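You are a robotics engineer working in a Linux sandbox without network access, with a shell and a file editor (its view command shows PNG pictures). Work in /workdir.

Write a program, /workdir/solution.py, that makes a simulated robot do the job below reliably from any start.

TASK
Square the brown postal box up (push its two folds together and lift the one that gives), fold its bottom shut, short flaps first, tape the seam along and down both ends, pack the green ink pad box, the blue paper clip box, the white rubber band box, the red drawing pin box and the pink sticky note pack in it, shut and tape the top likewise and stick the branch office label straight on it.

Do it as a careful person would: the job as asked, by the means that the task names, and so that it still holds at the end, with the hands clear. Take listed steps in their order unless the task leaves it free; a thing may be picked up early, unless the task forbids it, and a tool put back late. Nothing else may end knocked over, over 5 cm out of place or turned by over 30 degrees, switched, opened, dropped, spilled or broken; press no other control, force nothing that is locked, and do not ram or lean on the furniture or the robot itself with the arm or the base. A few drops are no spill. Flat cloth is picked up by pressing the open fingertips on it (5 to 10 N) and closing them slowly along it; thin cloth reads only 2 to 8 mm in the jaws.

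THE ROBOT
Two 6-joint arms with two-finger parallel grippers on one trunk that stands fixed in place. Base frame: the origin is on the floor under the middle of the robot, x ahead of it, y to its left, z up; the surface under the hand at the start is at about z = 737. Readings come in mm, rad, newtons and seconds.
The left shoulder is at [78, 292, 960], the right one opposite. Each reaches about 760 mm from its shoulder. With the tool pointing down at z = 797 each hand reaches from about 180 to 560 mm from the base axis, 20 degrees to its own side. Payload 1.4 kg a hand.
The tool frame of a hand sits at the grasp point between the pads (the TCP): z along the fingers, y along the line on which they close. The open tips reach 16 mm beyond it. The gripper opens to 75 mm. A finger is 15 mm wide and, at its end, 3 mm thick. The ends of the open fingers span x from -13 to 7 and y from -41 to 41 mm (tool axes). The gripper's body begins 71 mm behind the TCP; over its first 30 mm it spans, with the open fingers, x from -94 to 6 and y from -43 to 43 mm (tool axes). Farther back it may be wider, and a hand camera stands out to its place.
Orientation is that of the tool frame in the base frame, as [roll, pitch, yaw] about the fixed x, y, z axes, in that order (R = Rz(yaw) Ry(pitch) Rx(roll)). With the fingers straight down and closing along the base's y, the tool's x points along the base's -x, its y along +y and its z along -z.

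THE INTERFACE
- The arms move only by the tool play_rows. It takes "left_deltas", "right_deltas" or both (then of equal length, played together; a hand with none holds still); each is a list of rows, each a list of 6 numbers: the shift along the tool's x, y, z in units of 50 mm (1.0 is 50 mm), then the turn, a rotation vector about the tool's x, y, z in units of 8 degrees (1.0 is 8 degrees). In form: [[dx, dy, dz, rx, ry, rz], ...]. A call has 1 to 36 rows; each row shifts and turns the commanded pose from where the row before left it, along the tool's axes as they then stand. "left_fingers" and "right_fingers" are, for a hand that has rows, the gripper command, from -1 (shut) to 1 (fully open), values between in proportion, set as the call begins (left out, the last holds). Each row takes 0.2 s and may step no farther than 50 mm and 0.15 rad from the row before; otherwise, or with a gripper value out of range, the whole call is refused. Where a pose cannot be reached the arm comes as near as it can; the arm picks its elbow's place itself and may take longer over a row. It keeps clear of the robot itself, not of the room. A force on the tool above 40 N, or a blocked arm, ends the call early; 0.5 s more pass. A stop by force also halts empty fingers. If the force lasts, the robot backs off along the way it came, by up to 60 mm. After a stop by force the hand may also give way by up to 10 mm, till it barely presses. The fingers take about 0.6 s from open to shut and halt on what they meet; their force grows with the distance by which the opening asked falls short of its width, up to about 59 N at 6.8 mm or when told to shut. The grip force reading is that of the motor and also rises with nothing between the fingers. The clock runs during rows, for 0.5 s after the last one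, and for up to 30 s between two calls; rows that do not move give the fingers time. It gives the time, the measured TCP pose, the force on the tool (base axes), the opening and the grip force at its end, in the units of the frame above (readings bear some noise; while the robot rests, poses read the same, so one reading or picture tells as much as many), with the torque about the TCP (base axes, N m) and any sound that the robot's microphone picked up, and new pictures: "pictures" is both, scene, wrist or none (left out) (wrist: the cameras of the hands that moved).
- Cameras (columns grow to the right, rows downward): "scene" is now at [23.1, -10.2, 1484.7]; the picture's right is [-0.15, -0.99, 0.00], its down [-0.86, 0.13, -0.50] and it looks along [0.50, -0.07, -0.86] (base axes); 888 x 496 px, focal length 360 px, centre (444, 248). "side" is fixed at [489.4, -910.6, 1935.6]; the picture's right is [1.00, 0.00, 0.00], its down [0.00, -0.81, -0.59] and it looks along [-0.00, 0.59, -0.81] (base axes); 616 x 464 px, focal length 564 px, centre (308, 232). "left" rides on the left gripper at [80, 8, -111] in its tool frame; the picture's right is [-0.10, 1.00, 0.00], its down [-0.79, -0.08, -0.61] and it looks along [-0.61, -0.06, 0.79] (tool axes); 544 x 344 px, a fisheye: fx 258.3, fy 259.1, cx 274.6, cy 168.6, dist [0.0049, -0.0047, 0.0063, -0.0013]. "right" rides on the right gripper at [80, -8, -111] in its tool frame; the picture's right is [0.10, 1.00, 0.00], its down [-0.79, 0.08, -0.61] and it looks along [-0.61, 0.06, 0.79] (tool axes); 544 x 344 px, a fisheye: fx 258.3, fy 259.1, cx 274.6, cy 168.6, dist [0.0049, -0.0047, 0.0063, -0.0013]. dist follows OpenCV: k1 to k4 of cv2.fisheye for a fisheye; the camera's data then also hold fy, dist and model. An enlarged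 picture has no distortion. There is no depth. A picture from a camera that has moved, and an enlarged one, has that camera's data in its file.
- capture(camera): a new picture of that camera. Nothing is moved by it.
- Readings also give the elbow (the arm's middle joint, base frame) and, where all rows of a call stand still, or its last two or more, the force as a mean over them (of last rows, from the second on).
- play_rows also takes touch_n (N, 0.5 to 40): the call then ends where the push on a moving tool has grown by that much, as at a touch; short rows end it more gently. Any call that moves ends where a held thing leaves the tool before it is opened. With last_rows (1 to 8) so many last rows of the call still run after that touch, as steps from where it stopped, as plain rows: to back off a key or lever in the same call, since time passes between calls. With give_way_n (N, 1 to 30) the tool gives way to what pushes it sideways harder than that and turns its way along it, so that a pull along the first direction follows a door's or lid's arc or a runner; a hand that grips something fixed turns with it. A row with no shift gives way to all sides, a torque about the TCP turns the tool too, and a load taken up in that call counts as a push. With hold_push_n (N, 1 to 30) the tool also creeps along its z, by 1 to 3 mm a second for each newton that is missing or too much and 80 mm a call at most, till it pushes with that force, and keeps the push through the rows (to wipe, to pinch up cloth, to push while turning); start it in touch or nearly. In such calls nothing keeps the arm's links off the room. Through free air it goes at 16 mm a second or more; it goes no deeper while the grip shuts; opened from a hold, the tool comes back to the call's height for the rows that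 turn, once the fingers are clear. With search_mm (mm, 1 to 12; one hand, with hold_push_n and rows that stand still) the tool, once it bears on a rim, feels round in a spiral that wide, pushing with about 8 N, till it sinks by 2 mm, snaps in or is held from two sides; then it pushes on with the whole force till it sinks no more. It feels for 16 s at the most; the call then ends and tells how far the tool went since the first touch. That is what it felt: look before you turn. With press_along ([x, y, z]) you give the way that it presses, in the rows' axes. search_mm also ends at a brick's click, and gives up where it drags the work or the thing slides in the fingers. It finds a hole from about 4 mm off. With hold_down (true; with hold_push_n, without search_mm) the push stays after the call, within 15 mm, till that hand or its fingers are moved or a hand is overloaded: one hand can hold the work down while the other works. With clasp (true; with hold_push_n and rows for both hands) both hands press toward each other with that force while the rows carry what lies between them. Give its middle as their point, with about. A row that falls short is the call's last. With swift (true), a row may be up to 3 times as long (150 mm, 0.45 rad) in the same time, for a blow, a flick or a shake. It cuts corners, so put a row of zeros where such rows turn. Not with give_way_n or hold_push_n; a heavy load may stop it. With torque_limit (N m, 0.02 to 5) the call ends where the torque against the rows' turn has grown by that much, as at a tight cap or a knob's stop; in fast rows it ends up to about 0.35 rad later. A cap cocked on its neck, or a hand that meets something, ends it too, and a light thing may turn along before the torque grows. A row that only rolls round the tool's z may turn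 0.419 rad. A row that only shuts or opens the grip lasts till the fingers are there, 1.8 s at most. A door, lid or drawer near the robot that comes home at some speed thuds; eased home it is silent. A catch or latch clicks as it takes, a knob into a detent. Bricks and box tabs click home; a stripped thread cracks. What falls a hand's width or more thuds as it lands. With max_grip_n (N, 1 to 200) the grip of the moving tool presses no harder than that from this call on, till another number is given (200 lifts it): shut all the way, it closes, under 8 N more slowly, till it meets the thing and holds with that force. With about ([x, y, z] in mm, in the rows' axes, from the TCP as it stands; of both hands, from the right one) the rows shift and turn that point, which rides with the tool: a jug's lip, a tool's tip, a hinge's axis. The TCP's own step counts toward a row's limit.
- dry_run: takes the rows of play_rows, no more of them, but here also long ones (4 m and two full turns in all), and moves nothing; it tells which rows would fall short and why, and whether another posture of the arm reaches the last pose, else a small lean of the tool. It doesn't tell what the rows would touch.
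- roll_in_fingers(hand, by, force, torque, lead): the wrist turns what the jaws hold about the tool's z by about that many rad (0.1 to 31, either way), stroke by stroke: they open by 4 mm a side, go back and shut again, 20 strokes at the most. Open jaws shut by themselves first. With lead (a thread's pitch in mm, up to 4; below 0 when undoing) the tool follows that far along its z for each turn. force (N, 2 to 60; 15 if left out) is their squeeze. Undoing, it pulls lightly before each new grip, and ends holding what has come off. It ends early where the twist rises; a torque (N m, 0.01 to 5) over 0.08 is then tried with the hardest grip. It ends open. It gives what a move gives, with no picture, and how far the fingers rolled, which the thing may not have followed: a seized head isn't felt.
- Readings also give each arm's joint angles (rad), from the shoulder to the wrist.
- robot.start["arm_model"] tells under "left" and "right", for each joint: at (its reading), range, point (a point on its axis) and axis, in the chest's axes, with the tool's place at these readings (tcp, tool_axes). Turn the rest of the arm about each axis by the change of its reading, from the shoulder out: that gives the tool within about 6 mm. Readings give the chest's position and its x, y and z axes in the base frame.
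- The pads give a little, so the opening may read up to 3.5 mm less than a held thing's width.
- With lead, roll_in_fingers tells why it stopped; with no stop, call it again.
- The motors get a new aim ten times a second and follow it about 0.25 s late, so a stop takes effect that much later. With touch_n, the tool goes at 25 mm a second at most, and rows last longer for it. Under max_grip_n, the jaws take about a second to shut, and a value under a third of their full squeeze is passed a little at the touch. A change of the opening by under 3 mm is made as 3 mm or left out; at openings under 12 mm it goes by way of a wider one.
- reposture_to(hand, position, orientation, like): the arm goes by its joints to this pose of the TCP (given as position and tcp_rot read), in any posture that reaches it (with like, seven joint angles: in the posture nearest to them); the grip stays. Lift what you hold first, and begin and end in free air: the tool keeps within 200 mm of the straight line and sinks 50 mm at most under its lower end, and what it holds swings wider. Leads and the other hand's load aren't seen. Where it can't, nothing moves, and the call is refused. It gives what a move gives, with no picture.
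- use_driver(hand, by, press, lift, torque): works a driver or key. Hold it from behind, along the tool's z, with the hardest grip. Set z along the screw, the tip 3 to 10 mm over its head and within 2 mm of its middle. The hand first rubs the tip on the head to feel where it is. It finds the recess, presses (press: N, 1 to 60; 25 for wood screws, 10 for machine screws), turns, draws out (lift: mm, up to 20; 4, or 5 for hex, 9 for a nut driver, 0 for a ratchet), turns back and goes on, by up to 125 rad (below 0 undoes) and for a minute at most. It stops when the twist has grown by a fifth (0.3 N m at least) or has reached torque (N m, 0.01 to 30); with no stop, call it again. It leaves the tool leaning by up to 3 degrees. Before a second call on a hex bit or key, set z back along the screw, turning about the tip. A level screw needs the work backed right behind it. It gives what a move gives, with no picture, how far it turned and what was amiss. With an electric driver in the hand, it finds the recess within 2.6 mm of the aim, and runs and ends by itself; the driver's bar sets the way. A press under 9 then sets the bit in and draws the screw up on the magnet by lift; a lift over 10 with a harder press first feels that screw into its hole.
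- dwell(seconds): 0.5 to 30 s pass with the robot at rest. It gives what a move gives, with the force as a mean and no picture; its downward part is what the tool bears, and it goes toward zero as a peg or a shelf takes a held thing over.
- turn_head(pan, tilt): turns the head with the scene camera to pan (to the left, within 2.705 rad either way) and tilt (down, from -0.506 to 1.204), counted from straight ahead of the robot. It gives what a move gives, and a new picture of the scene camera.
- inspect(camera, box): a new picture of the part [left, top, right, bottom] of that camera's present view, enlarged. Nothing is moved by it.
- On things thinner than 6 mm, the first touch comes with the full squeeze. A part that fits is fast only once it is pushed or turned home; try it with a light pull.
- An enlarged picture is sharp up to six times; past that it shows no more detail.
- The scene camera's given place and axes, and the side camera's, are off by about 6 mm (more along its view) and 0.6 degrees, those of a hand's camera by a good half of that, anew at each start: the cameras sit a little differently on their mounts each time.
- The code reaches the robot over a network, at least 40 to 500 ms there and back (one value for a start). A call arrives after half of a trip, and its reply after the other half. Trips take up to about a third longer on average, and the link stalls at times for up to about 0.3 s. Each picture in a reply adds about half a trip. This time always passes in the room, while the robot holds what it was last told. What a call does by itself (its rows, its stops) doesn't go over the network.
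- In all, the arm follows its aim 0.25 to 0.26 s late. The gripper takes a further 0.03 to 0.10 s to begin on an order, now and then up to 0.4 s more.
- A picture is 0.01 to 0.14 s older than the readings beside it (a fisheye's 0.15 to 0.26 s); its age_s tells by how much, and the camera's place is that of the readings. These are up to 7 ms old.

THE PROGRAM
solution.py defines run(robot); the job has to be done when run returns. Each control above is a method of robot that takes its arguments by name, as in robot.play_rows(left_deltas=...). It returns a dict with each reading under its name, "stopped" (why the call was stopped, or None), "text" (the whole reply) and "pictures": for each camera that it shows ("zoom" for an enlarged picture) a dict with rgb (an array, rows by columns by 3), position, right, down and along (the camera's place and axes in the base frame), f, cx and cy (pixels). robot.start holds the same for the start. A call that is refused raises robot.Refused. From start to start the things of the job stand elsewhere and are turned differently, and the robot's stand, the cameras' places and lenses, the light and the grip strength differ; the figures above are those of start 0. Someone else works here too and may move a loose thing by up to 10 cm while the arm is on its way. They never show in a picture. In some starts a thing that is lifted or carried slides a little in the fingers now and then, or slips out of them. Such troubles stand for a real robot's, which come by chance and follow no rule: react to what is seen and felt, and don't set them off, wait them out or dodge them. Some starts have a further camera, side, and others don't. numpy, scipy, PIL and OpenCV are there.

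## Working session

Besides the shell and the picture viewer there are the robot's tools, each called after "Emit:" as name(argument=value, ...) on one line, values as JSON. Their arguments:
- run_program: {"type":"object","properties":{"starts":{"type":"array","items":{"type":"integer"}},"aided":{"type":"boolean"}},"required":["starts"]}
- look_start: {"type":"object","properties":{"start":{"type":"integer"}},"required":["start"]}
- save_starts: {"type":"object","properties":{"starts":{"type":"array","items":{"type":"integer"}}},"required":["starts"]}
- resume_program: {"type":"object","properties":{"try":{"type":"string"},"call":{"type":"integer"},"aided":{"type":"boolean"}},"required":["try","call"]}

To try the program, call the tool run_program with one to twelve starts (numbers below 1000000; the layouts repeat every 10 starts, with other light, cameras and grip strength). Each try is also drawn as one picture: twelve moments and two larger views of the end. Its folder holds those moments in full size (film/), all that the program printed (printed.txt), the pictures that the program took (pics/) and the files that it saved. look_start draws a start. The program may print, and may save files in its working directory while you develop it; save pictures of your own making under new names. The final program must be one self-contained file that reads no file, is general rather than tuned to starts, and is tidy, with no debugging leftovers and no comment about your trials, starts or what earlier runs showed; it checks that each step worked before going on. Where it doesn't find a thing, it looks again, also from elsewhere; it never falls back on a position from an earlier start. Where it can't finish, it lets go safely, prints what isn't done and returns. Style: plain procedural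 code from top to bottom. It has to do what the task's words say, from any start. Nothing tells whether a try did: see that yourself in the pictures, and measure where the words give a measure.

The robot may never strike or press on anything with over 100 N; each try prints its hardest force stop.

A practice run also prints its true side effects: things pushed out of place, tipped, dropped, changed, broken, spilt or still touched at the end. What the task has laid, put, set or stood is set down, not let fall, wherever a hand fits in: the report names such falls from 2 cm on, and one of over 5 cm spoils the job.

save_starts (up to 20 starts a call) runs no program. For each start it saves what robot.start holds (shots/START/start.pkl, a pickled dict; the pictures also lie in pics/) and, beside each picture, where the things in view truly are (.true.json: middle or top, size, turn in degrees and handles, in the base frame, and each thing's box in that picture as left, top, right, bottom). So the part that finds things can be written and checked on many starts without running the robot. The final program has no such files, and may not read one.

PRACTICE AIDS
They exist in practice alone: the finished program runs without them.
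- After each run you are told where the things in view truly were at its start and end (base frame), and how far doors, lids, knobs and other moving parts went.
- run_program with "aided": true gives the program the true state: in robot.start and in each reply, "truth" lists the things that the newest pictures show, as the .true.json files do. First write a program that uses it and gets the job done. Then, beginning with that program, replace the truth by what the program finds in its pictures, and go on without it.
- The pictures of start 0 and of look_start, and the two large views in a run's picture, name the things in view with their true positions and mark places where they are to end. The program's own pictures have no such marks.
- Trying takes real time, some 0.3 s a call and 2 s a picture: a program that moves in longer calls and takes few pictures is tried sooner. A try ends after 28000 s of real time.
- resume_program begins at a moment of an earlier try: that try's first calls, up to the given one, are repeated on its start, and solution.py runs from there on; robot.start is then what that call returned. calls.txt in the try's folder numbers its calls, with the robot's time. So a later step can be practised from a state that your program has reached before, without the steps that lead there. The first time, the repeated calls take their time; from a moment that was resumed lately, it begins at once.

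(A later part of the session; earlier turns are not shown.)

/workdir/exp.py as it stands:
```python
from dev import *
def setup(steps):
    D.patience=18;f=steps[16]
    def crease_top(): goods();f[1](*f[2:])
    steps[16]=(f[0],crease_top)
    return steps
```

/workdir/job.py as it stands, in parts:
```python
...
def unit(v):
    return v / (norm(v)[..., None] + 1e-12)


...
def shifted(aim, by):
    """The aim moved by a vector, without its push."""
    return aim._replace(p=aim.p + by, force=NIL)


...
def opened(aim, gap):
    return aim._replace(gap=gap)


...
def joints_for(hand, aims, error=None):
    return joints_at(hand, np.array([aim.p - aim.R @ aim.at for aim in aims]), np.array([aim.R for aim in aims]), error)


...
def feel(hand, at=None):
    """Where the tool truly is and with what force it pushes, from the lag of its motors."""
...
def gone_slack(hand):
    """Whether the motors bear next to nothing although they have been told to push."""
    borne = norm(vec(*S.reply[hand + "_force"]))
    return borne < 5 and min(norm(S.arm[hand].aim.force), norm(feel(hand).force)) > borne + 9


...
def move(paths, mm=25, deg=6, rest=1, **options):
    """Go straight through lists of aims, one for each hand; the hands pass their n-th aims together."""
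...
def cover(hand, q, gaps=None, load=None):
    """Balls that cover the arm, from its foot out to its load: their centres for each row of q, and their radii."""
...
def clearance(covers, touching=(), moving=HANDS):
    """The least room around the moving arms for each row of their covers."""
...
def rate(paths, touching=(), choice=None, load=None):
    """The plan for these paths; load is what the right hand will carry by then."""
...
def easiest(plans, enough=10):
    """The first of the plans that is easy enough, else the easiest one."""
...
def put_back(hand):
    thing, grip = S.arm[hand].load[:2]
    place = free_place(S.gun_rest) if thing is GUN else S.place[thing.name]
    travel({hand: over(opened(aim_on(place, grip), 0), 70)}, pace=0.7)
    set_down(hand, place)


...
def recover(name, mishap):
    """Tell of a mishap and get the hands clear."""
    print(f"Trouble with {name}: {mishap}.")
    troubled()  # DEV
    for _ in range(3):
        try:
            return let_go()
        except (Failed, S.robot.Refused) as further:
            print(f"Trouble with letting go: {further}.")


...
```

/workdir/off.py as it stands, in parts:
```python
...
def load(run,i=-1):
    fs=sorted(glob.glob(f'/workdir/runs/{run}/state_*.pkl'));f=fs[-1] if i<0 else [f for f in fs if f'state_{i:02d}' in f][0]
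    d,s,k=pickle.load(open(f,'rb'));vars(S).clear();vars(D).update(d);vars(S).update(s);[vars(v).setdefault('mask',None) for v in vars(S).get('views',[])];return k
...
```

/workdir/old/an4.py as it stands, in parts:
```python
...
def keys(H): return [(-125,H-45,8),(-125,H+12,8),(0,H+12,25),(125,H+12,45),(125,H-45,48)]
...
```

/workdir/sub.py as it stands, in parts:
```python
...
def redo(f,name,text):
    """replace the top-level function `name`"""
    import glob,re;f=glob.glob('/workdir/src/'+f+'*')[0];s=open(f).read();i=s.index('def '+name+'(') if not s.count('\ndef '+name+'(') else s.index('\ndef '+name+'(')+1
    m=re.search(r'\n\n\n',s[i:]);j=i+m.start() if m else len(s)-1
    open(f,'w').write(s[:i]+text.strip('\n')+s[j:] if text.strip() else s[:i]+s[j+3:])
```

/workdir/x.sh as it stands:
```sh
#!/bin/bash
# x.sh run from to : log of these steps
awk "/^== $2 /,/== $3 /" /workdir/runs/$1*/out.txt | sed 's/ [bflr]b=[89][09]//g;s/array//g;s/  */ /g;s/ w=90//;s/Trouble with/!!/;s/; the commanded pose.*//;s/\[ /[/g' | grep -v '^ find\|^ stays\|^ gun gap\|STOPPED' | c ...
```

```bash
cd /workdir && cat src/60_square.py src/64_fold.py
```

```text
# ---------------------------------------------------------------- squaring the box up

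def approach(plan_for, leeway=RIGID):
    """Take the hands to where a plan for the box begins, following the box if it has been moved meanwhile."""
    expected = np.inf
    for _ in range(4):
        look_at_box(leeway)
        paths, confirmed = feasible(plan_for()).paths, norm(S.box.place - expected) < 6
        views, expected = look_from(starts(paths)), S.box.place
        stays = fit_box(views + [close_up("scene", S.solids["box"][0].centre, 240)], RIGID) and norm(S.box.place - expected) < 14
        if stays or confirmed:
            note_box(place=expected)
            return paths
    raise Failed("the postal box does not stay in its place")


def fold_tool(hand, lean, tilt):
    """Fingers leaning away from the robot and tilted toward the box, so that one corner of their tips leads."""
    return turn(Y, -lean) @ turn(X, SIDE[hand] * tilt) @ pointing(0, 90, SIDE[hand] * 15)


def shearing(hand, lean, rest, angle, shift):
    """A hand's aim on its fold, in the lying box's frame, with the walls taken from their rest to this angle and the box shifted."""
    along, onward = sin(angle) * Z - cos(angle) * Y, cos(angle) * Z + sin(angle) * Y
    force = onward * np.interp(angle, (rest, rest + 18, 112, 135), (0, 4.2, 4.2, 8))
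    force -= along * np.interp(angle, (12, 35, 50, 80, 98, 112), (S.squeeze, 14, 11, 8, 11, 13))
    force *= np.clip((angle - rest + 5) / min(angle, 50), 0.35, 1)
    if hand == "left":
        lift = np.clip((angle - 65) / 15, 0, 1)  # the fingertip would stick if it slid on the table
        point, tilt, force = vec(0, 110, 9 * lift), 30, -force * Y - 2 * (1 - lift) * Z
    else:
        point, tilt = -110 * Y + 150 * along, np.interp(angle, (10, 90), (17, 42))
    return Aim(point + vec(-20, 0, 3.5) + shift, fold_tool(hand, lean, tilt), force, vec(7, SIDE[hand] * 3.5, 16), 0)


def plan_squaring(box):
    """The box is first nudged away from the tape gun; once its walls stand, it slides into the middle of its space."""
    rest = max(box.angles[0], 2)
    angles = [rest, rest + 8, rest + 18, *np.linspace(max(35, rest + 20), 80, 4), 98, 112, 122, 131]
    nudge = np.clip(50 - room_round(spot_on(box.place, vec(20, -110 - 150 * cos(rest), 20)[None]), ("box",)), 0, 15) * Y

    def leaning(hand, lean, slide):
        aims = [shearing(hand, lean, rest, angle, slide if angle > 90 else nudge) for angle in angles if hand == "right" or angle < 100]
        hover = shifted(aims[0], vec(0, 5, 40)) if hand == "left" else shifted(aims[0], vec(0, -11, 40) - nudge)._replace(R=fold_tool(hand, lean, 6))
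        plan = rate(paths_on(box.place, {hand: [hover] + aims}), ("box", "table", GUN.name))
        grazing = rate(plan.paths, ("box", "table")).ease + 6  # a finger may graze the heavy gun
        elbow = joints_for(hand, plan.paths[hand][1:5])[0][:, 2].min()  # a stretched arm misjudges its force
        return plan._replace(ease=min(plan.ease, grazing, (elbow - 70) / 3))

    def slid(slide):
        return both(lambda hand: easiest((leaning(hand, lean, slide) for lean in (15, 22, 28, 34, 40)), enough=4))
    return easiest(map(slid, (vec(0, -75, 0), vec(0, -100, 0), vec(-20, -120, 0))), enough=4)


def span():
    """How far apart the two hands' working points truly are."""
    return norm(feel("left").p - feel("right").p)


def feel_table(hovers):
    """Touch the table under hovering hands. Returns by how much each hand finds it higher than it was seen."""
    floors = {hand: shifted(aim, (S.table + 7 * abs(aim.R[2, 1]) - aim.p[2]) * Z) for hand, aim in hovers.items()}
    move({hand: [shifted(aim, 16 * Z)] for hand, aim in floors.items()}, mm=12)
    settle(*floors)
    move({hand: [aim, pushing(aim, -4 * Z)] for hand, aim in floors.items()}, mm=6, rest=2)
    rise = {hand: feel(hand).p[2] - aim.p[2] for hand, aim in floors.items()}
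    print("   rise", np.array(list(rise.values())))  # DEV
    if abs(rise["left"]) > 7:
        move({hand: [aim] for hand, aim in hovers.items()})
        raise Failed("the table is not where it was seen")
    return {hand: np.clip(rise.get(hand, rise["left"]), rise["left"] - 2.5, rise["left"] + 1.5) for hand in HANDS}


def bear_on_folds(paths):
    """Set the left fingertip at its fold, and push the box against it with the right one. Tells whether that stayed on the card's edge."""
    hover, left, right = paths["right"][0], paths["left"][1], paths["right"][1]
    move({"left": [shifted(left, 2 * Z), pushing(left, -3 * Z)], "right": [shifted(hover, (right.p - hover.p - 2) * Z)]}, mm=8)
    settle("right")
    move({"right": [shifted(right, -2 * Z), shifted(right, NIL)]}, mm=4)
    settle("right", within=0.6)
    before = feel("right").p - right.p  # DEV
    move({hand: [pushing(aims[1], aims[1].force * vec(share, share, 1)) for share in (0.1, 0.2, 0.35)] for hand, aims in paths.items()})
    print("   offset span %.1f" % span(), before, feel("right").p - right.p, feel("left").p - left.p)  # DEV
    return abs(span() - norm(left.p - right.p)) < 10


def folds_give(paths):
    """Push the folds together and lift the right one. The walls rise only if the fingertip bears right in its crease."""
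    note_box(angles=35 * WALLS)
    move(part(paths, 1, 5), mm=8)
    diagonal = feel("right").p - feel("left").p
    height, wall = diagonal[2], np.hypot(norm(diagonal[:2]) - 220, diagonal[2])
    print("   height %.1f span %.1f" % (height, wall), feel("right").p - S.arm["right"].aim.p, feel("right").force)  # DEV
    if height > 55 and abs(wall - 148) < height**2 / 1000 + 1:
        return True
    move({hand: aims[3:1:-1] for hand, aims in paths.items()}, mm=12)
    return False


def fold_past_square(paths):
    """The card springs back, so the walls are taken well past square before they are let go."""
    left, right = paths["left"][-1], paths["right"]
    trace("35")  # DEV
    move(part(paths, 5, 8), mm=14)
    move(part(paths, 8, 9), mm=14)
    trace("98")  # DEV
    note_box(place=S.box.place + np.r_[(left.p - paths["left"][1].p)[:2], 0, 0], angles=90 * WALLS)
    move({"left": [shifted(left, turn(Z, S.box.place[3]) @ vec(0, y, z)) for y, z in ((10, 5), (70, 55), (130, 95))]}, rest=0)
    trace("alone")  # DEV
    move({"right": right[9:]}, mm=7, rest=2)
    trace("over")  # DEV
    easing = zip(right[:6:-1], (3, 0, 3, 15, 40), (6, 4, 2, 0, 0))
    move({"right": [pushing(shifted(aim, rise * Z), -press * Z) for aim, rise, press in easing]}, mm=12)


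def stands_open():
    """See how far the walls of the lying box have stayed up, if they may have been raised at all."""
    if S.box.angles[0] > 6:
        note_box(angles=60 * WALLS)
        look_at_box(58 * WALLS)
    return S.box.angles[0] > 65


def square_up():
    offset = -0.5  # of the right fingertip over the crease
    for _ in range(7):
        if stands_open():
            return
        bring_box(S.box.place[3], plan_squaring, enough=1)
        paths = approach(lambda: plan_squaring(S.box), min(S.box.angles[0] - 2, 5) * WALLS)
        rise = feel_table(starts(paths) if S.box.angles[0] < 6 else {"left": paths["left"][0]})
        S.table += (rise["left"] + rise["right"]) / 2
        rise["right"] += offset
        paths = {hand: [aim._replace(p=aim.p + rise[hand] * Z) for aim in aims] for hand, aims in paths.items()}
        borne = bear_on_folds(paths)
        if borne and folds_give(paths):
            fold_past_square(paths)
        else:
            move({hand: [shifted(aims[1], NIL), aims[0]] for hand, aims in paths.items()}, mm=12)
            offset, S.squeeze = (offset + 1.2, min(S.squeeze + 1.5, 23)) if borne else (offset - 1.5, S.squeeze)
    raise Failed("the flat box did not open")
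# ---------------------------------------------------------------- folding the flaps
# Aims are in the box's frame, from the middle of its walls. A flap's angle is 0 when it stands and 90 when it is shut.

NEAR_HINGE = vec(-76.7, 0, 45.5)
OTHER = {"left": "right", "right": "left"}


def forking(hand, lean, short, gap=75, roll=15, depth=30):
    """Jaws astride the far flap and rolled with it; the inner fingertip bears on the short flap, depth from the far wall."""
    inward = SIDE[hand] * Y
    outside = sin(short) * Z - cos(short) * inward
    point = vec(76.7 - depth, 0, 41.5) - 111.7 * inward + np.interp(short, (20, 97, 100), (60, 41, 38)) * (cos(short) * Z + sin(short) * inward)
    tool = axes(cos(lean) * (sin(roll) * X - cos(roll) * Z) + sin(lean) * inward, -inward)
    return Aim(point + 5 * outside, tool, -outside * np.interp(short, (-5, 15, 97, 100), (0, 5, 7.5, 9)), vec(0, SIDE[hand] * (gap / 2 + 2), 16), gap)


def pinching(hand, lean, roll, radius, along, gap, press=0):
    """Jaws round the far flap from its end."""
    inward, down = SIDE[hand] * Y, sin(roll) * X - cos(roll) * Z
    return Aim(vec(76.7, 0, 45.5) - along * inward - radius * down, axes(cos(lean) * down + sin(lean) * inward, down), -press * Z, TIP, gap)


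def closing(hand, angle, heading, dip, along=48):
    """Shut fingertips on the near flap, along from its middle toward the other hand, from which the gripper's body turns away.

    They stand nearly square on the flap, so that they grip it and steady the box.
    """
    inward, outward, share = cos(angle) * X - sin(angle) * Z, sin(angle) * X + cos(angle) * Z, max(angle - 20, 0) / 70
    tool = pointing(SIDE[hand] * heading, dip + 44 * share, SIDE[hand] * (heading + 30) * share)
    return Aim(NEAR_HINGE + along * SIDE[hand] * Y + 60 * outward - 6 * inward, tool, 7 * inward, TIP, 0)


def leaving(aim):
    """The way off a flap that springs back."""
    return [shifted(aim, NIL), shifted(aim, -75 * aim.R[:, 2])]


def plan_on(box, hand, paths, touching=("box",)):
    """The easiest of one hand's paths, given from the middle of the box's walls."""
    return easiest(rate(paths_on(box.place + vec(0, 0, middle(box), 0), {hand: aims}), touching) for aims in paths)


def plan_creasing(box, pusher="right"):
    def path(hand, lean):
        if hand == pusher:
            aims = [forking(hand, lean, short, 38, 0, 137) for short in (-35, -5, 15, 35, 55, 75, 97)]
            back = [shifted(aim, 12 * Z) for aim in aims[4::-2]]
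            return aims[:2] + [pushing(aim, aim.force + 2.5 * SIDE[hand] * Y) for aim in aims[2:]] + back
        grip = shifted(pinching(hand, lean - 4, 0, 48, 40, 44), -153 * X)
        return [shifted(grip, 55 * Z), grip] + [opened(grip, 0)] * 8
    squared = moved(box, np.r_[spot_on(box.place, 75 * (X - level(90 - box.angles[0]) * (1, -1, 0))), box.place[3]])
    return both(lambda hand: plan_on(squared, hand, (path(hand, lean) for lean in (64, 58, 53))))


def plan_short_flaps(box):
    """Rolled any farther or leaning less, the grippers' bodies would be in the near flap's way."""
    def path(hand, lean, roll):
        aims = [shifted(forking(hand, lean, short), 8 * Z) for short in (-26, 15)] + [forking(hand, lean, short) for short in (55, 75, 90)]
        return aims + [forking(hand, lean, *stage) for stage in ((92, 50, 15, 28), (97, 25, 22, 18), (100, 17, roll, 13))]
    return both(lambda hand: plan_on(box, hand, (path(hand, *style) for style in ((69, 36), (64, 33), (58, 31), (53, 30)))))


def keeper(box):
    """The hand at the end whose short flap touches the near wall, as one does unless the box is quite square."""
    return "right" if box.angles[0] > 90.5 else "left"


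def plan_near_flap(box):
    """The way of the hand that pushes the near flap; the choice gives its aim for any angle of this flap."""
    hand = OTHER[keeper(box)]

    def plan(heading, dip):
        def aim_at(angle):
            return aim_on(box.place + vec(0, 0, middle(box), 0), closing(hand, angle, heading, dip))
        return rate({hand: [shifted(aim_at(-30), NIL), *map(aim_at, (0, 30, 50, 70, 90))]}, ("box",), aim_at)
    return easiest(itertools.starmap(plan, by_preference((15, 30, 0, 45), (30, 22, 38))))


def plan_far_flap(box):
    """One hand pinches the far flap from its end. When the other holds the near flap shut, it rolls the far one down."""
    _, near, far = box.angles[:3]

    def rolling(hand, lean, most):
        stages = ((far, 145, 36), (far, 89, 36), *[(far, 89, 0)] * 3, (42, 89, 0, 1), (63, 89, 0, 4), (84, 89, (84 - most) // 2, 9),
                  (60, 89, 26), (46, 95, 26), (42, 145, 26))
        return [pinching(hand, lean, roll, 50, *rest)._replace(R=pinching(hand, lean, min(roll, most), 50, *rest).R) for roll, *rest in stages]

    def holding(hand, *style):
        aims = [closing(hand, angle, *style, -10) for angle in (near - 28, near - 12, near, 70, 90)]
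        return [shifted(aim, NIL) for aim in aims[:3]] + aims[3:4] + [pushing(aims[4], -11 * Z)] * 7 + leaving(aims[4])

    def plan(hand):
        ways = {hand: (rolling(hand, *style) for style in by_preference((78, 70, 63), (84, 66))),
                OTHER[hand]: (holding(OTHER[hand], *style) for style in by_preference((30, 15, 45, 0), (22, 30, 12)))}
        return both(lambda either: plan_on(box, either, ways[either]))._replace(choice=hand)
    return easiest(map(plan, HANDS))


FOLDING = (plan_short_flaps, plan_creasing, lambda box: plan_creasing(box, "left"), plan_near_flap, plan_far_flap)


def resisting(aim, pushes, share=1.0):
    """An aim held against a share of the level part of the other hand's pushes."""
    return [pushing(aim, aim.force - share * push.force * (X + Y)) for push in pushes]


def spread_far_flap(pusher, holder):
    """Bend the far flap outward a little; if it leans inward, it bars the short flaps' way."""
    start, hold = S.arm[pusher].aim, shifted(S.arm[holder].aim, NIL)
    walls = S.box.place + vec(0, 0, middle(S.box), 0)
    way = [Aim(spot_on(walls, vec(x, -45 * SIDE[pusher], z)), start.R, force * level(walls[3]), TIP, 0)
           for x, z, force in ((35, 140, 0), (40, 103, 0), (64, 103, 0), (90, 101, 5), (91, 101, 5))]
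    way = [over(opened(start, 0), 40), *way, *way[::-1], over(start, 40)]
    move({pusher: way, holder: resisting(hold, way)}, mm=10)


def crease_short_flap(pusher, holder):
    """Fold one short flap while the other hand holds the near long flap; the two fingertips also press the box square."""
    leeway, folded = vec(15, 8, 8, 50, 50), True
    bring_box(azimuth(S.home), *FOLDING, enough=5 if pusher == "right" else -1)
    paths = approach(lambda: plan_creasing(S.box, pusher), leeway)
    move({holder: paths[holder][1:2]}, mm=14)
    fingers(holder, 0, rows=5, max_grip_n=35)
    for push in (paths[pusher][1:3], paths[pusher][3:4], paths[pusher][4:5], paths[pusher][5:7]):
        folded = folded and astray(pusher) < 22 and 1 < gap(holder) < 9
        if folded:
            move({pusher: push, holder: resisting(paths[holder][2], push)}, mm=7, rest=2)
    trace("push")  # DEV
    move({pusher: paths[pusher][7:] if folded else paths[pusher][:1], holder: paths[holder][2:3]}, mm=14)
    if not folded and 1 < gap(holder) < 9:
        spread_far_flap(pusher, holder)
    fingers(holder, 44)
    move({holder: paths[holder][:1]})
    note_box(angles=vec(88, 0, 0, 45 * (folded or pusher == "left"), 45 * (folded and pusher == "left")))
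    look_at_box(leeway)
    if not folded or S.box.angles[3 + (pusher == "left")] < 28:
        raise Failed("the short flap did not fold")


def draw_back(hand):
    aim = S.arm[hand].aim
    move({hand: [shifted(aim, rise * Z - back * aim.R[:, 2]) for back, rise in ((5, 0), (58, 0), (68, 22))]}, mm=18, rest=0)


def shut_near_flap():
    """One hand leaves the far flap and pushes the near one down, never aiming far ahead of it."""
    _, paths, aim_at = feasible(plan_near_flap(S.box))
    holder, pusher = keeper(S.box), OTHER[keeper(S.box)]
    hold, held = S.arm[holder].aim, feel(holder).p
    draw_back(pusher)
    hinge, angle, vigour = spot_on(S.box.place, NEAR_HINGE + middle(S.box) * Z), 0, 1
    travel(starts(paths), rest=0)
    move({pusher: [shifted(aim_at(angle), NIL)]}, mm=10, rest=0)
    for _ in range(10):
        goal = min(angle + 26, 90)
        aim = pushing(aim_at(goal), vigour * aim_at((angle + goal) / 2).force)
        move({pusher: [aim], holder: resisting(hold, [aim])}, mm=7, rest=2)
        x, _, z = (feel(pusher).p - (feel(holder).p - held) * (X + Y) - hinge) @ turn(Z, S.box.place[3])
        angle = atan2(x, z) + 4
        print("   goal %.0f angle %.0f r %.0f vigour %.1f" % (goal, angle, np.hypot(x, z), vigour))  # DEV
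        vigour = max(vigour + (goal - angle) / 50, 1)
        if not 25 < np.hypot(x, z) < 88 or vigour > 2.4:
            break
        if angle > 76:
            move({pusher: [pushing(aim_at(90), -11 * Z)], holder: [hold]}, mm=7)
            trace("near")  # DEV
            draw_back(holder)
            return move({pusher: leaving(aim_at(90))}, mm=10)
    raise Failed("the near flap did not go down")


def flatten_short_flaps():
    """Press the short flaps down past the rim and roll the far flap a little way over them."""
    paths = approach(lambda: plan_short_flaps(S.box))
    move(part(paths, 1, 5), mm=9, rest=2)
    trace("short")  # DEV
    if astray(*HANDS) > 26:
        move({hand: aims[1::-1] for hand, aims in paths.items()})
        raise Failed("the short flaps did not go flat")
    note_box(angles=vec(S.box.angles[0], S.box.angles[1], 20, 90, 90))
    move(part(paths, 5, 8), mm=5, deg=5)
    trace("rolled")  # DEV


def check_flap(index, *expected):
    """See that a long flap stays folded by itself."""
    note_box(angles=vec(90, *expected))
    look_at_box(vec(5, 50, 50, 45, 45))
    if S.box.angles[index] < 32:
        raise Failed("the long flap did not stay down")


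def fold_near_flap():
    """Shut the short flaps, then the near one. It would jam on the short flap that touches it, so that one is kept down."""
    look_at_box(vec(5, 50, 50, 45, 45))
    if S.box.angles[1] < 32:
        bring_box(azimuth(S.home), *FOLDING, enough=-1)
        flatten_short_flaps()
        shut_near_flap()
        check_flap(1, 45, 12, 70, 70)


def fold_far_flap():
    look_at_box(vec(5, 50, 50, 45, 45))
    bring_box(azimuth(S.home), plan_far_flap, enough=-1)
    paths = approach(lambda: plan_far_flap(S.box))
    roller = max(HANDS, key=lambda hand: paths[hand][0].gap)
    move(part(paths, 1, 2), mm=14)
    fingers(roller, 0, rows=5, max_grip_n=35)
    if not 1 < gap(roller) < 9:
        raise Failed("the far flap is not between the fingers")
    pushes = paths[OTHER[roller]][2:5]
    move({OTHER[roller]: pushes, roller: resisting(paths[roller][2], pushes)}, mm=7, rest=2)
    trace("held")  # DEV
    move(part(paths, 5, 8), mm=5, deg=4, rest=2)
    trace("far")  # DEV
    move(part(paths, 8), mm=14)
    check_flap(2, 45, 42, 85, 85)
```

```bash
cd /workdir && for d in $(ls -d runs/*/ | sort -V | tail -n +60); do f=$d/out.txt; [ -f $f ] || f=$d/printed.txt; n=$(grep -c "held thing left" $f 2>/dev/null); if [ "${n:-0}" -gt 0 ]; then echo "$(basename $d): $(grep -h "Trouble.*held thing left" $f | sed 's/Trouble with //;s/: stopped in row [0-9]*//;s/: the held thing.*//' | tr '\n' ';') => $(tail -2 $f | grep -o '== end\|GAVE.*\|parcel is\|Not done.\{40\}' | head -1)"; fi; done
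```

```text
067_start6:  => 
069_start6: packing thing 1 of 5: a move fell short (stopped in row 5 (left hand); => 
089_start3: folding the bottom shut (left hand); => 
093_start3:  => == end
098_start18:  => GAVE UP
102_start22:  => == end
102_start24:  => 
102_start25: packing thing 3 of 5 (left hand); => == end
105_start101: taping the top (right hand); => == end
105_start103:  => 
105_start104:  => == end
109_start111:  => == end
109_start115:  => == end
109_start116: packing thing 5 of 5 (left hand); => 
109_start117:  => == end
110_start120: taping the bottom (right hand); => GAVE UP
110_start123: packing thing 5 of 5 (left hand); => GAVE UP
110_start126:  => GAVE UP
110_start128:  => == end
114_start126:  => == end
115_start130: laying the label on (right hand); => == end
115_start132:  => == end
115_start133:  => == end
115_start136:  => == end
117_start141: laying the label on (right hand); => parcel is
122_start146:  => == end
122_start150:  => == end
122_start153: laying the label on (right hand); => == end
122_start154: packing thing 1 of 5 (left hand); => == end
122_start155: packing thing 3 of 5 (left hand); => == end
122_start157:  => == end
```

```bash
cd /workdir && cat dev.py; cat final.py; cat lint.py | head -30
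```

```text
"""dev harness: runs job.STEPS with truth logging, state pickles (auto resume) and hooks from exp.py"""
import sys,os,glob,pickle,contextlib,traceback,shutil,time,copy
import job
from job import *
from PIL import Image
np.set_printoptions(precision=1,suppress=True,linewidth=220)
D=SimpleNamespace(n=0,T={},k=0,heard=[],t=0)
class Proxy:
    def __init__(s,r): s.r=r;s.start=r.start;s.Refused=r.Refused
    def __getattr__(s,name):
        def f(**k):
            r=getattr(s.r,name)(**k);D.n+=1;note(r)
            if r.get('stopped'): print(D.n,'STOPPED',r['stopped'])
            odd=[l for l in r['text'].split('\n') if 'reach' in l or 'short' in l or 'clear' in l]
            if odd: print(D.n,'TEXT',odd)
            if r.get('heard'): D.heard.append((D.n,r['heard']))
            return r
        return f
def note(r):
    if 'time_s' in r: D.t=r['time_s'];D.m=D.n
    for t in r.get('truth',[]) or []: D.T[t['name'].replace('brown postal box ','')]=dict(t,n=D.n)
def save(i):
    pickle.dump((vars(D),{k:v for k,v in vars(S).items() if k!='robot' and (k!='views' or i==1)},i),open(f'state_{i:02d}_{D.n}_t{D.t}.pkl','wb'))
def main(robot):
    import exp
    P=Proxy(robot);first=0;t=robot.start.get('time_s',1)
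    if t>0:
        fs=[f for f in glob.glob('/workdir/runs/*/state_*_t*.pkl') if abs(float(f.split('_t')[-1][:-4])-t)<.06]
        fs=glob.glob('/workdir/runs/'+exp.STATE) if hasattr(exp,'STATE') else fs
        for f in sorted(fs,key=os.path.getmtime)[::-1]:
            d,s,first=pickle.load(open(f,'rb'))
            if 'left_position' not in robot.start or norm(vec(*s['reply']['left_position'])-robot.start['left_position'])<3: break
        vars(D).update(d);D.n=getattr(D,'m',D.n-1);S.box_seen=None;S.heard='';S.gun_taken=True;S.squeeze=18;S.strip_laid=False;S.random=np.random.default_rng(0);S.gun_rest=s["place"].get(GUN.name);vars(S).update(s);S.robot=P;D.k=0;print('resumed',f)
    else: note(robot.start);D.first=robot.start['pictures'];job.begin(P)
    steps=exp.setup(list(job.STEPS))
    for i,(name,fn,*a) in enumerate(steps):
        if i<first: continue
        if i>first: save(i)
        print(f'== {i} {fn.__name__} call {getattr(D,"m",D.n)} t {D.t}')
        if not job.carried_out(name,fn,*a): return print('GAVE UP')
    save(len(steps));print('== end call',D.m,'t',D.t)
def run(robot):
    shutil.copy('/workdir/exp.py','exp.txt');shutil.copy('/workdir/job.py','job.txt')
    with open('out.txt','w',buffering=1) as f, contextlib.redirect_stdout(f):
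        try: main(robot)
        except SystemError: print('ENOUGH Error')
        except Exception: print(D.n,D.t,''.join(traceback.format_exc().splitlines(True)[7:])[-400:])
        if D.heard: print('heard',*[f"{n}:{str(h).replace(', ','').replace('rip','r')}" for n,h in D.heard][-20:])
PARTS={'brown postal box':('centre',(0,0,-76.7)),'back wall':('centre',(0,0,76.7)),'right wall':('centre',(111.7,0,0)),'left wall':('centre',(-111.7,0,0))}
for _e,_s in (('bottom',-1),('top',1)):
    PARTS.update({f'front {_e} flap':('pivot',(0,45.5*_s,-76.7)),f'back {_e} flap':('pivot',(0,45.5*_s,76.7)),f'right {_e} flap':('pivot',(111.7,41.5*_s,0)),f'left {_e} flap':('pivot',(-111.7,41.5*_s,0))})
def boxpose(age=2):
    k=[n for n in PARTS if n in D.T and D.T[n]['n']>=D.n-age and PARTS[n][0] in D.T[n]]
    if len(k)<3: return None
    th=shear();a=np.array([PARTS[n][1] for n in k],float);b=np.array([D.T[n][PARTS[n][0]] for n in k])
    h=np.clip(a[:,2]+75,0,150);e=a[:,0]-np.clip(a[:,0],-110,110);a[:,0]+=h*cos(th)+e*(sin(th)-1);a[:,2]+=h*(sin(th)-1)-e*cos(th)
    R=Rotation.align_vectors(b-b.mean(0),a-a.mean(0))[0].as_matrix()
    return b.mean(0)-R@a.mean(0),R
def shear():
    c=[(D.T[n]['n'],180-D.T[n]['now'] if n=='back wall' else D.T[n]['now']) for n in('back wall','left wall','right wall') if n in D.T];return max(c)[1] if c else 90
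def boxline(age=2):
    o=''.join(' '+''.join(w[0] for w in n.split()[:2])+'=%d'%D.T[n]['now'] for n in sorted(D.T,key=lambda n:n.split()[::-1]) if 'flap' in n and D.T[n]['n']>=D.n-age and abs(D.T[n]['now'])>2.5);b=boxpose(age)
    if not b: return '?'+o
    d=(b[0]-S.box.place[:3]-middle(S.box)*Z)@turn(Z,S.box.place[3]);tilt=np.degrees(np.arccos(min(1,abs(b[1][2]).max())))
    return '%s yaw%+.1f'%(d,wrap(azimuth(b[1][:,0])+90-S.box.place[3],180))+(' TILT%.0f'%tilt if tilt>1.5 else '')+' w=%d'%shear()+o
def snap(name,point=None,radius=170,cam=None):
    pics=D.first;cam=cam or('side' if 'side' in pics else 'scene');point=S.box.place[:3]+(middle(S.box)+25)*Z if point is None else point
    if cam=='side' and cam not in S.view: S.view[cam]=view_of(pics[cam],cam)
    v=job.close_up(cam,point,radius);Image.fromarray(v.rgb).save(f'{D.n:03d}_{name.replace(" ","_")}.png');return v
def goods():
    b=boxpose(9)
    if b: print('  goods',*[f"{g.name[:2]}{((D.T[g.name]['centre']-b[0])@turn(Z,S.box.place[3])+vec(0,0,47.3)).round().astype(int)}" for g in GOODS if norm(D.T[g.name]['centre']-b[0])<130])
def trace(name):
    if not D.trace: return
    snap(name);print(D.n,name,boxline(0),'|',*[f'{h[0]}{(feel(h).p-S.arm[h].aim.p).round().astype(int)}F{feel(h).force.round().astype(int)}' for h in HANDS if norm(S.arm[h].aim.force)>0],roller() if S.arm['right'].load else '')
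def troubled():
    D.k+=1;print(D.n,'  in',*[f.name for f in traceback.extract_tb(sys.exc_info()[2])[1:]]);trace('trouble')
    if D.k>getattr(D,'patience',3): raise SystemError('enough')
job.troubled=troubled;job.trace=trace;D.trace=True
_fit_box=job.fit_box
def fit_box(views,*a):
    before=copy.deepcopy(S.box);r=_fit_box(views,*a)
    if hasattr(S,'robot'):
        print(D.n,'   true',boxline());pickle.dump((views,a,before,S.table,copy.deepcopy(D.T),D.n),open(f'fit_{D.n:03d}.pkl','wb'))
    return r
job.fit_box=fit_box
job.Slot.__new__.__defaults__=(0,)
def roller():
    g=D.T.get('red tape gun');b=boxpose(0)
    if not g or g['n']<D.n or not b: return ''
    ax=b[1][:,2]*np.sign(b[1][:,2]@level(S.box.place[3]));R=turn(Z,azimuth(ax));c=(g['centre']-b[0])@R;h=(g['handles'][0]-b[0])@R
    lean=atan2((h-c)[1],(h-c)[2])-10.7;G=axes(-X,-cos(lean)*Z-sin(lean)*Y);r=c+G@vec(141.5,-50.5,0)-47.3*Z
    return 'roller %.0f %.0f %.0f lean %.0f tilt %d gap %.1f'%(c[0]+(c-h)[0]*1.5,r[1],r[2],lean,g['tilt'],gap('right'))
"""job.py without its DEV lines -> final.txt"""
import re
L=[l for l in open('/workdir/job.py') if '# DEV' not in l]
open('/workdir/final_solution.py','w').write(''.join(L));compile(''.join(L),'x','exec');print(len(L),'lines')
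import ast,builtins,sys,re
sys.dont_write_bytecode=True
import job
src=open('job.py').read();t=ast.parse(src)
for f in [n for n in t.body if isinstance(n,ast.FunctionDef)]:
    bound={n.id for n in ast.walk(f) if isinstance(n,ast.Name) and not isinstance(n.ctx,ast.Load)}|{n.arg for n in ast.walk(f) if isinstance(n,ast.arg)}|{n.name for n in ast.walk(f) if isinstance(n,(ast.FunctionDef,ast.ExceptHandler))}
    for n in ast.walk(f):
        if isinstance(n,ast.Name) and n.id not in bound and not hasattr(job,n.id) and not hasattr(builtins,n.id): print('UNDEFINED',f.name,n.id)
for k in vars(job):
    if not k.startswith('_') and len(re.findall(r'\b'+k+r'\b',src))<2 and k!='run': print('UNUSED',k)

import symtable as _st,builtins as _b
_top=_st.symtable(open('/workdir/job.py').read(),'job','exec');_known={s.get_name() for s in _top.get_symbols() if s.is_assigned() or s.is_imported()}|set(dir(_b))
def _walk(t):
    for s in t.get_symbols():
        if s.is_global() and s.is_referenced() and s.get_name() not in _known: print('UNDEFINED',s.get_name(),'in',t.get_name())
    for c in t.get_children(): _walk(c)
_walk(_top)
```

```bash
cd /workdir; ls runs/122_start153 | head -80 | tr '\n' ' '; python3 -c "
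import json
j=json.load(open('shots/0/pics/000_scene.true.json'))
for t in (j if isinstance(j,list) else j['things']):
    if 'flap' not in t['name'] and 'wall' not in t['name']: print(t)
" | cut -c1-330
```

```text
033_35.png 036_98.png 038_alone.png 041_trouble.png 051_raised.png 064_push.png 078_push.png 087_short.png 091_rolled.png 099_near.png 109_held.png 112_far.png 122_carried.png 133_carried.png 143_carried.png 178_held.png 182_half.png 189_taped.png 209_carried.png 220_carried.png 239_in.png 258_in.png 278_in.png 289_trouble.png 308_in.png 328_in.png 338_raised.png 351_push.png 365_push.png 374_short.png 378_rolled.png 386_near.png 396_held.png 399_far.png 409_carried.png 419_carried.png 437_held.png 441_half.png 448_taped.png 490_trouble.png 496_label.png 497_trouble.png 519_label.png 528_labelled.png 538_labelled.png calls.txt exp.txt film film.png fit_014.pkl fit_016.pkl fit_018.pkl fit_045.pkl fit_047.pkl fit_055.pkl fit_057.pkl fit_069.pkl fit_071.pkl fit_083.pkl fit_085.pkl fit_103.pkl fit_105.pkl fit_115.pkl fit_117.pkl fit_125.pkl fit_128.pkl fit_136.pkl fit_138.pkl fit_146.pkl fit_163.pkl fit_199.pkl fit_202.pkl fit_204.pkl fit_212.pkl fit_215.pkl fit_223.pkl fit_243.pkl fit_262.pkl fit_282.pkl fit_293.pkl {'name': 'green ink pad box', 'centre': [494.0, 313.0, 755.0], 'size': [52.0, 84.0, 22.0], 'yaw': -99.0, 'tilt': 0, 'foot_top_z': [744.0, 766.0], 'box': [259, 233, 294, 267]}
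{'name': 'brown postal box inside', 'top': [389.0, 20.0, 815.0], 'size': [208.0, 138.0], 'yaw': -99.0}
{'name': 'blue paper clip box', 'centre': [385.0, 330.0, 757.0], 'size': [46.0, 72.0, 26.0], 'yaw': -99.0, 'tilt': 0, 'foot_top_z': [744.0, 770.0], 'box': [246, 275, 281, 311]}
{'name': 'white rubber band box', 'centre': [547.0, 213.0, 759.0], 'size': [48.0, 70.0, 30.0], 'yaw': -99.0, 'tilt': 0, 'foot_top_z': [744.0, 774.0], 'box': [316, 209, 335, 240]}
{'name': 'red drawing pin box', 'centre': [367.0, 242.0, 758.0], 'size': [44.0, 60.0, 28.0], 'yaw': -99.0, 'tilt': 0, 'foot_top_z': [744.0, 772.0], 'box': [289, 279, 320, 311]}
{'name': 'pink sticky note pack', 'centre': [454.0, 228.0, 760.0], 'size': [40.0, 52.0, 32.0], 'yaw': -99.0, 'tilt': 0, 'foot_top_z': [744.0, 776.0], 'box': [300, 245, 326, 272]}
{'name': 'branch office label', 'centre': [359.0, -502.0, 812.0], 'size': [76.0, 114.0, 0.0], 'yaw': -75.0, 'tilt': 0, 'foot_top_z': [811.0, 812.0]}
{'name': 'goods board', 'centre': [465.0, 272.0, 740.0], 'size': [180.0, 270.0, 8.0], 'yaw': -99.0, 'tilt': 0, 'foot_top_z': [736.0, 744.0], 'box': [240, 213, 345, 318]}
```

View /workdir/runs/122_start153/film.png

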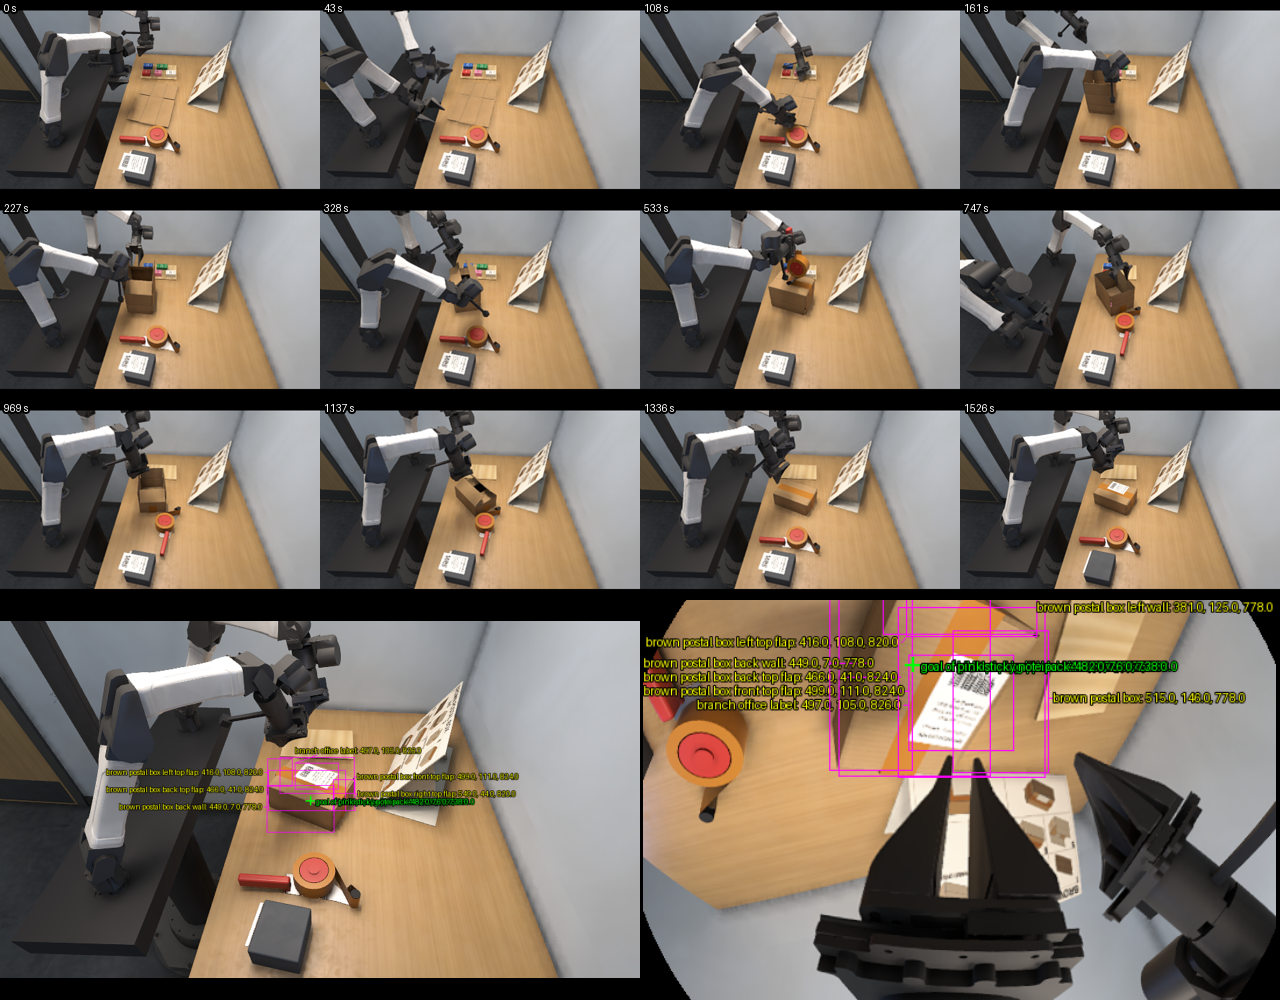

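```bash
cd /workdir && ./ed <<'EOF'
sub('20','''        stopped, meant = S.reply["stopped"], {hand: S.arm[hand].aim for hand in HANDS}
        lost = [hand for hand in HANDS if stopped or hand + " hand out of reach" in S.reply["text"] or gone_slack(hand)]''','''        stopped, text, meant = S.reply["stopped"], S.reply["text"], {hand: S.arm[hand].aim for hand in HANDS}
        lost = [hand for hand in HANDS if stopped or hand + " hand out of reach" in text or gone_slack(hand)]''')
sub('20','''"short by 0.0 mm" in S.reply["text"]''','''"short by 0.0 mm" in text''')
redo('90','let_go','''def take_off(hand):
    """Draw a hand back and up till it is clear of everything."""
    arm, now = S.arm[hand], shifted(feel(hand, NIL), NIL)
    if arm.load and arm.load.thing is not LABEL and gap(hand) < 10:
        S.place[arm.load.thing.name] = np.r_[now.p[:2], S.table, 0]
        arm.load = None
    way = [opened(now, 0 if arm.load else min(75, gap(hand) + 12))]
    while len(way) < 14 and clearance({hand: cover(hand, joints_for(hand, way[-1:])[0])})[0] < 15:
        steps = [shifted(way[-1], 15 * unit(Z - back * now.R[:, 2])) for back in sorted((0, 0.7, 2), reverse=len(way) < 3)]
        way.append(easiest((rate({hand: [step]}, S.solids.keys() - {"robot"}, step) for step in steps), enough=2).choice)
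    move({hand: way[:1] + list(itertools.takewhile(lambda aim: joints_for(hand, [aim])[1][0] > 0, way[1:]))}, mm=12)


def let_go(kept=LABEL):
    """After a mishap, take the hands off the box, and put back what they still hold unless it is to be kept."""
    for hand in HANDS:
        for _ in range(2):
            with contextlib.suppress(Strayed):
                take_off(hand)
                break
    for hand in HANDS:
        if S.arm[hand].load and S.arm[hand].load.thing is not kept:
            put_back(hand)
''')
EOF
for d in runs/122*; do echo $d; grep -h "tape \[" $d/out.txt | sed 's/  */ /g;s/\[ /[/g;s/==.*//;s/tape//g' | cut -c1-150; done; ./x.sh 122_start153 8 9 230
```

```text
runs/122_start146
  [0 0 1] 1.0 1.5  [0 0 1] 1.0 1.4  [0 1 0] 1.0 1.2
  [0 0 1] 1.0 1.4  [0 0 1] 1.0 1.4  [0 1 0] 1.0 1.0
runs/122_start149
  [0 0 1] 1.0 1.3  [0 1 0] 1.0 1.2
  [0 1 0] 1.0 1.0
runs/122_start150
  [0 0 1] 1.0 1.2  [0 1 0] 1.0 1.6
  [0 0 1] 1.0 1.3  [0 1 0] 1.0 1.1
runs/122_start151
  [0 0 1] 1.0 1.4  [0 0 1] 1.0 1.4  [0 1 0] 1.0 1.3
  [0 0 1] 1.0 1.4  [0 1 0] 1.0 1.2
runs/122_start153
  [0 1 0] 1.0 1.5
  [0 0 1] 1.0 1.3  [0 1 0] 1.0 1.1
runs/122_start154
  [0 0 1] 1.0 1.2  [0 1 0] 1.0 1.4
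  [0 0 1] 1.0 1.3  [0 1 0] 1.0 1.3
runs/122_start155
  [0 0 1] 1.0 1.4  [0 1 0] 1.0 1.4
  [0 0 1] 1.0 1.3  [0 1 0] 1.0 1.0
runs/122_start157
  [0 0 1] 1.0 1.2  [0 1 0] 1.0 1.5
  [0 0 1] 1.0 1.4  [0 1 0] 1.0 1.2
== 8 tape_seam call 145 t 423.1
 box [468 70 71 89 51 38 94 88] moved [0 0 0] q 0.30 163 true [-1.2 4.6 0.6] yaw+0.2 w=89 bb=38 fb=50 lb=87 rb=86
 astray 18.0
 line up [-1.1 -6.1 1. 0.2] seat [-1.6 -2. 0.9 0.3] q 0.17
178 held [-6.6 4. 0.8] yaw+0.0 w=89 bb=85 | l[0 15 -3]F[1 -2 -23] roller 3 -146 4 lean 8 tilt 88 gap 21.7
 leg [-5. 1. -20.] r leg [-1. -1. -10.] leg [3. -4. -3.] rrrr182 half [-11.1 3.9 0.3] yaw+0.2 w=89 | l[-2 9 -5]F[0 -1 -21] r[4 1 -3]F[-2 -2 -3] roller 3 6 12 lean 6 tilt 90 gap 21.7
 leg [2. -5. -1.] rrr leg [1. 0. -3.] rr leg [0. -1. -8.] snap189 taped [-0.1 4. 0.8] yaw+0.1 w=89 | l[-7 -8 2]F[0 1 -21] roller -14 181 -41 lean 25 tilt 89 gap 21.7
 box [469 70 70 90 93 85 90 90] moved [0 0 0] q 0.33 199 true [-0.7 4.2 0.7] yaw+0.3 w=89
 tape [0 1 0] 1.0 1.5== 9 overturn call 200 t 586.5
```

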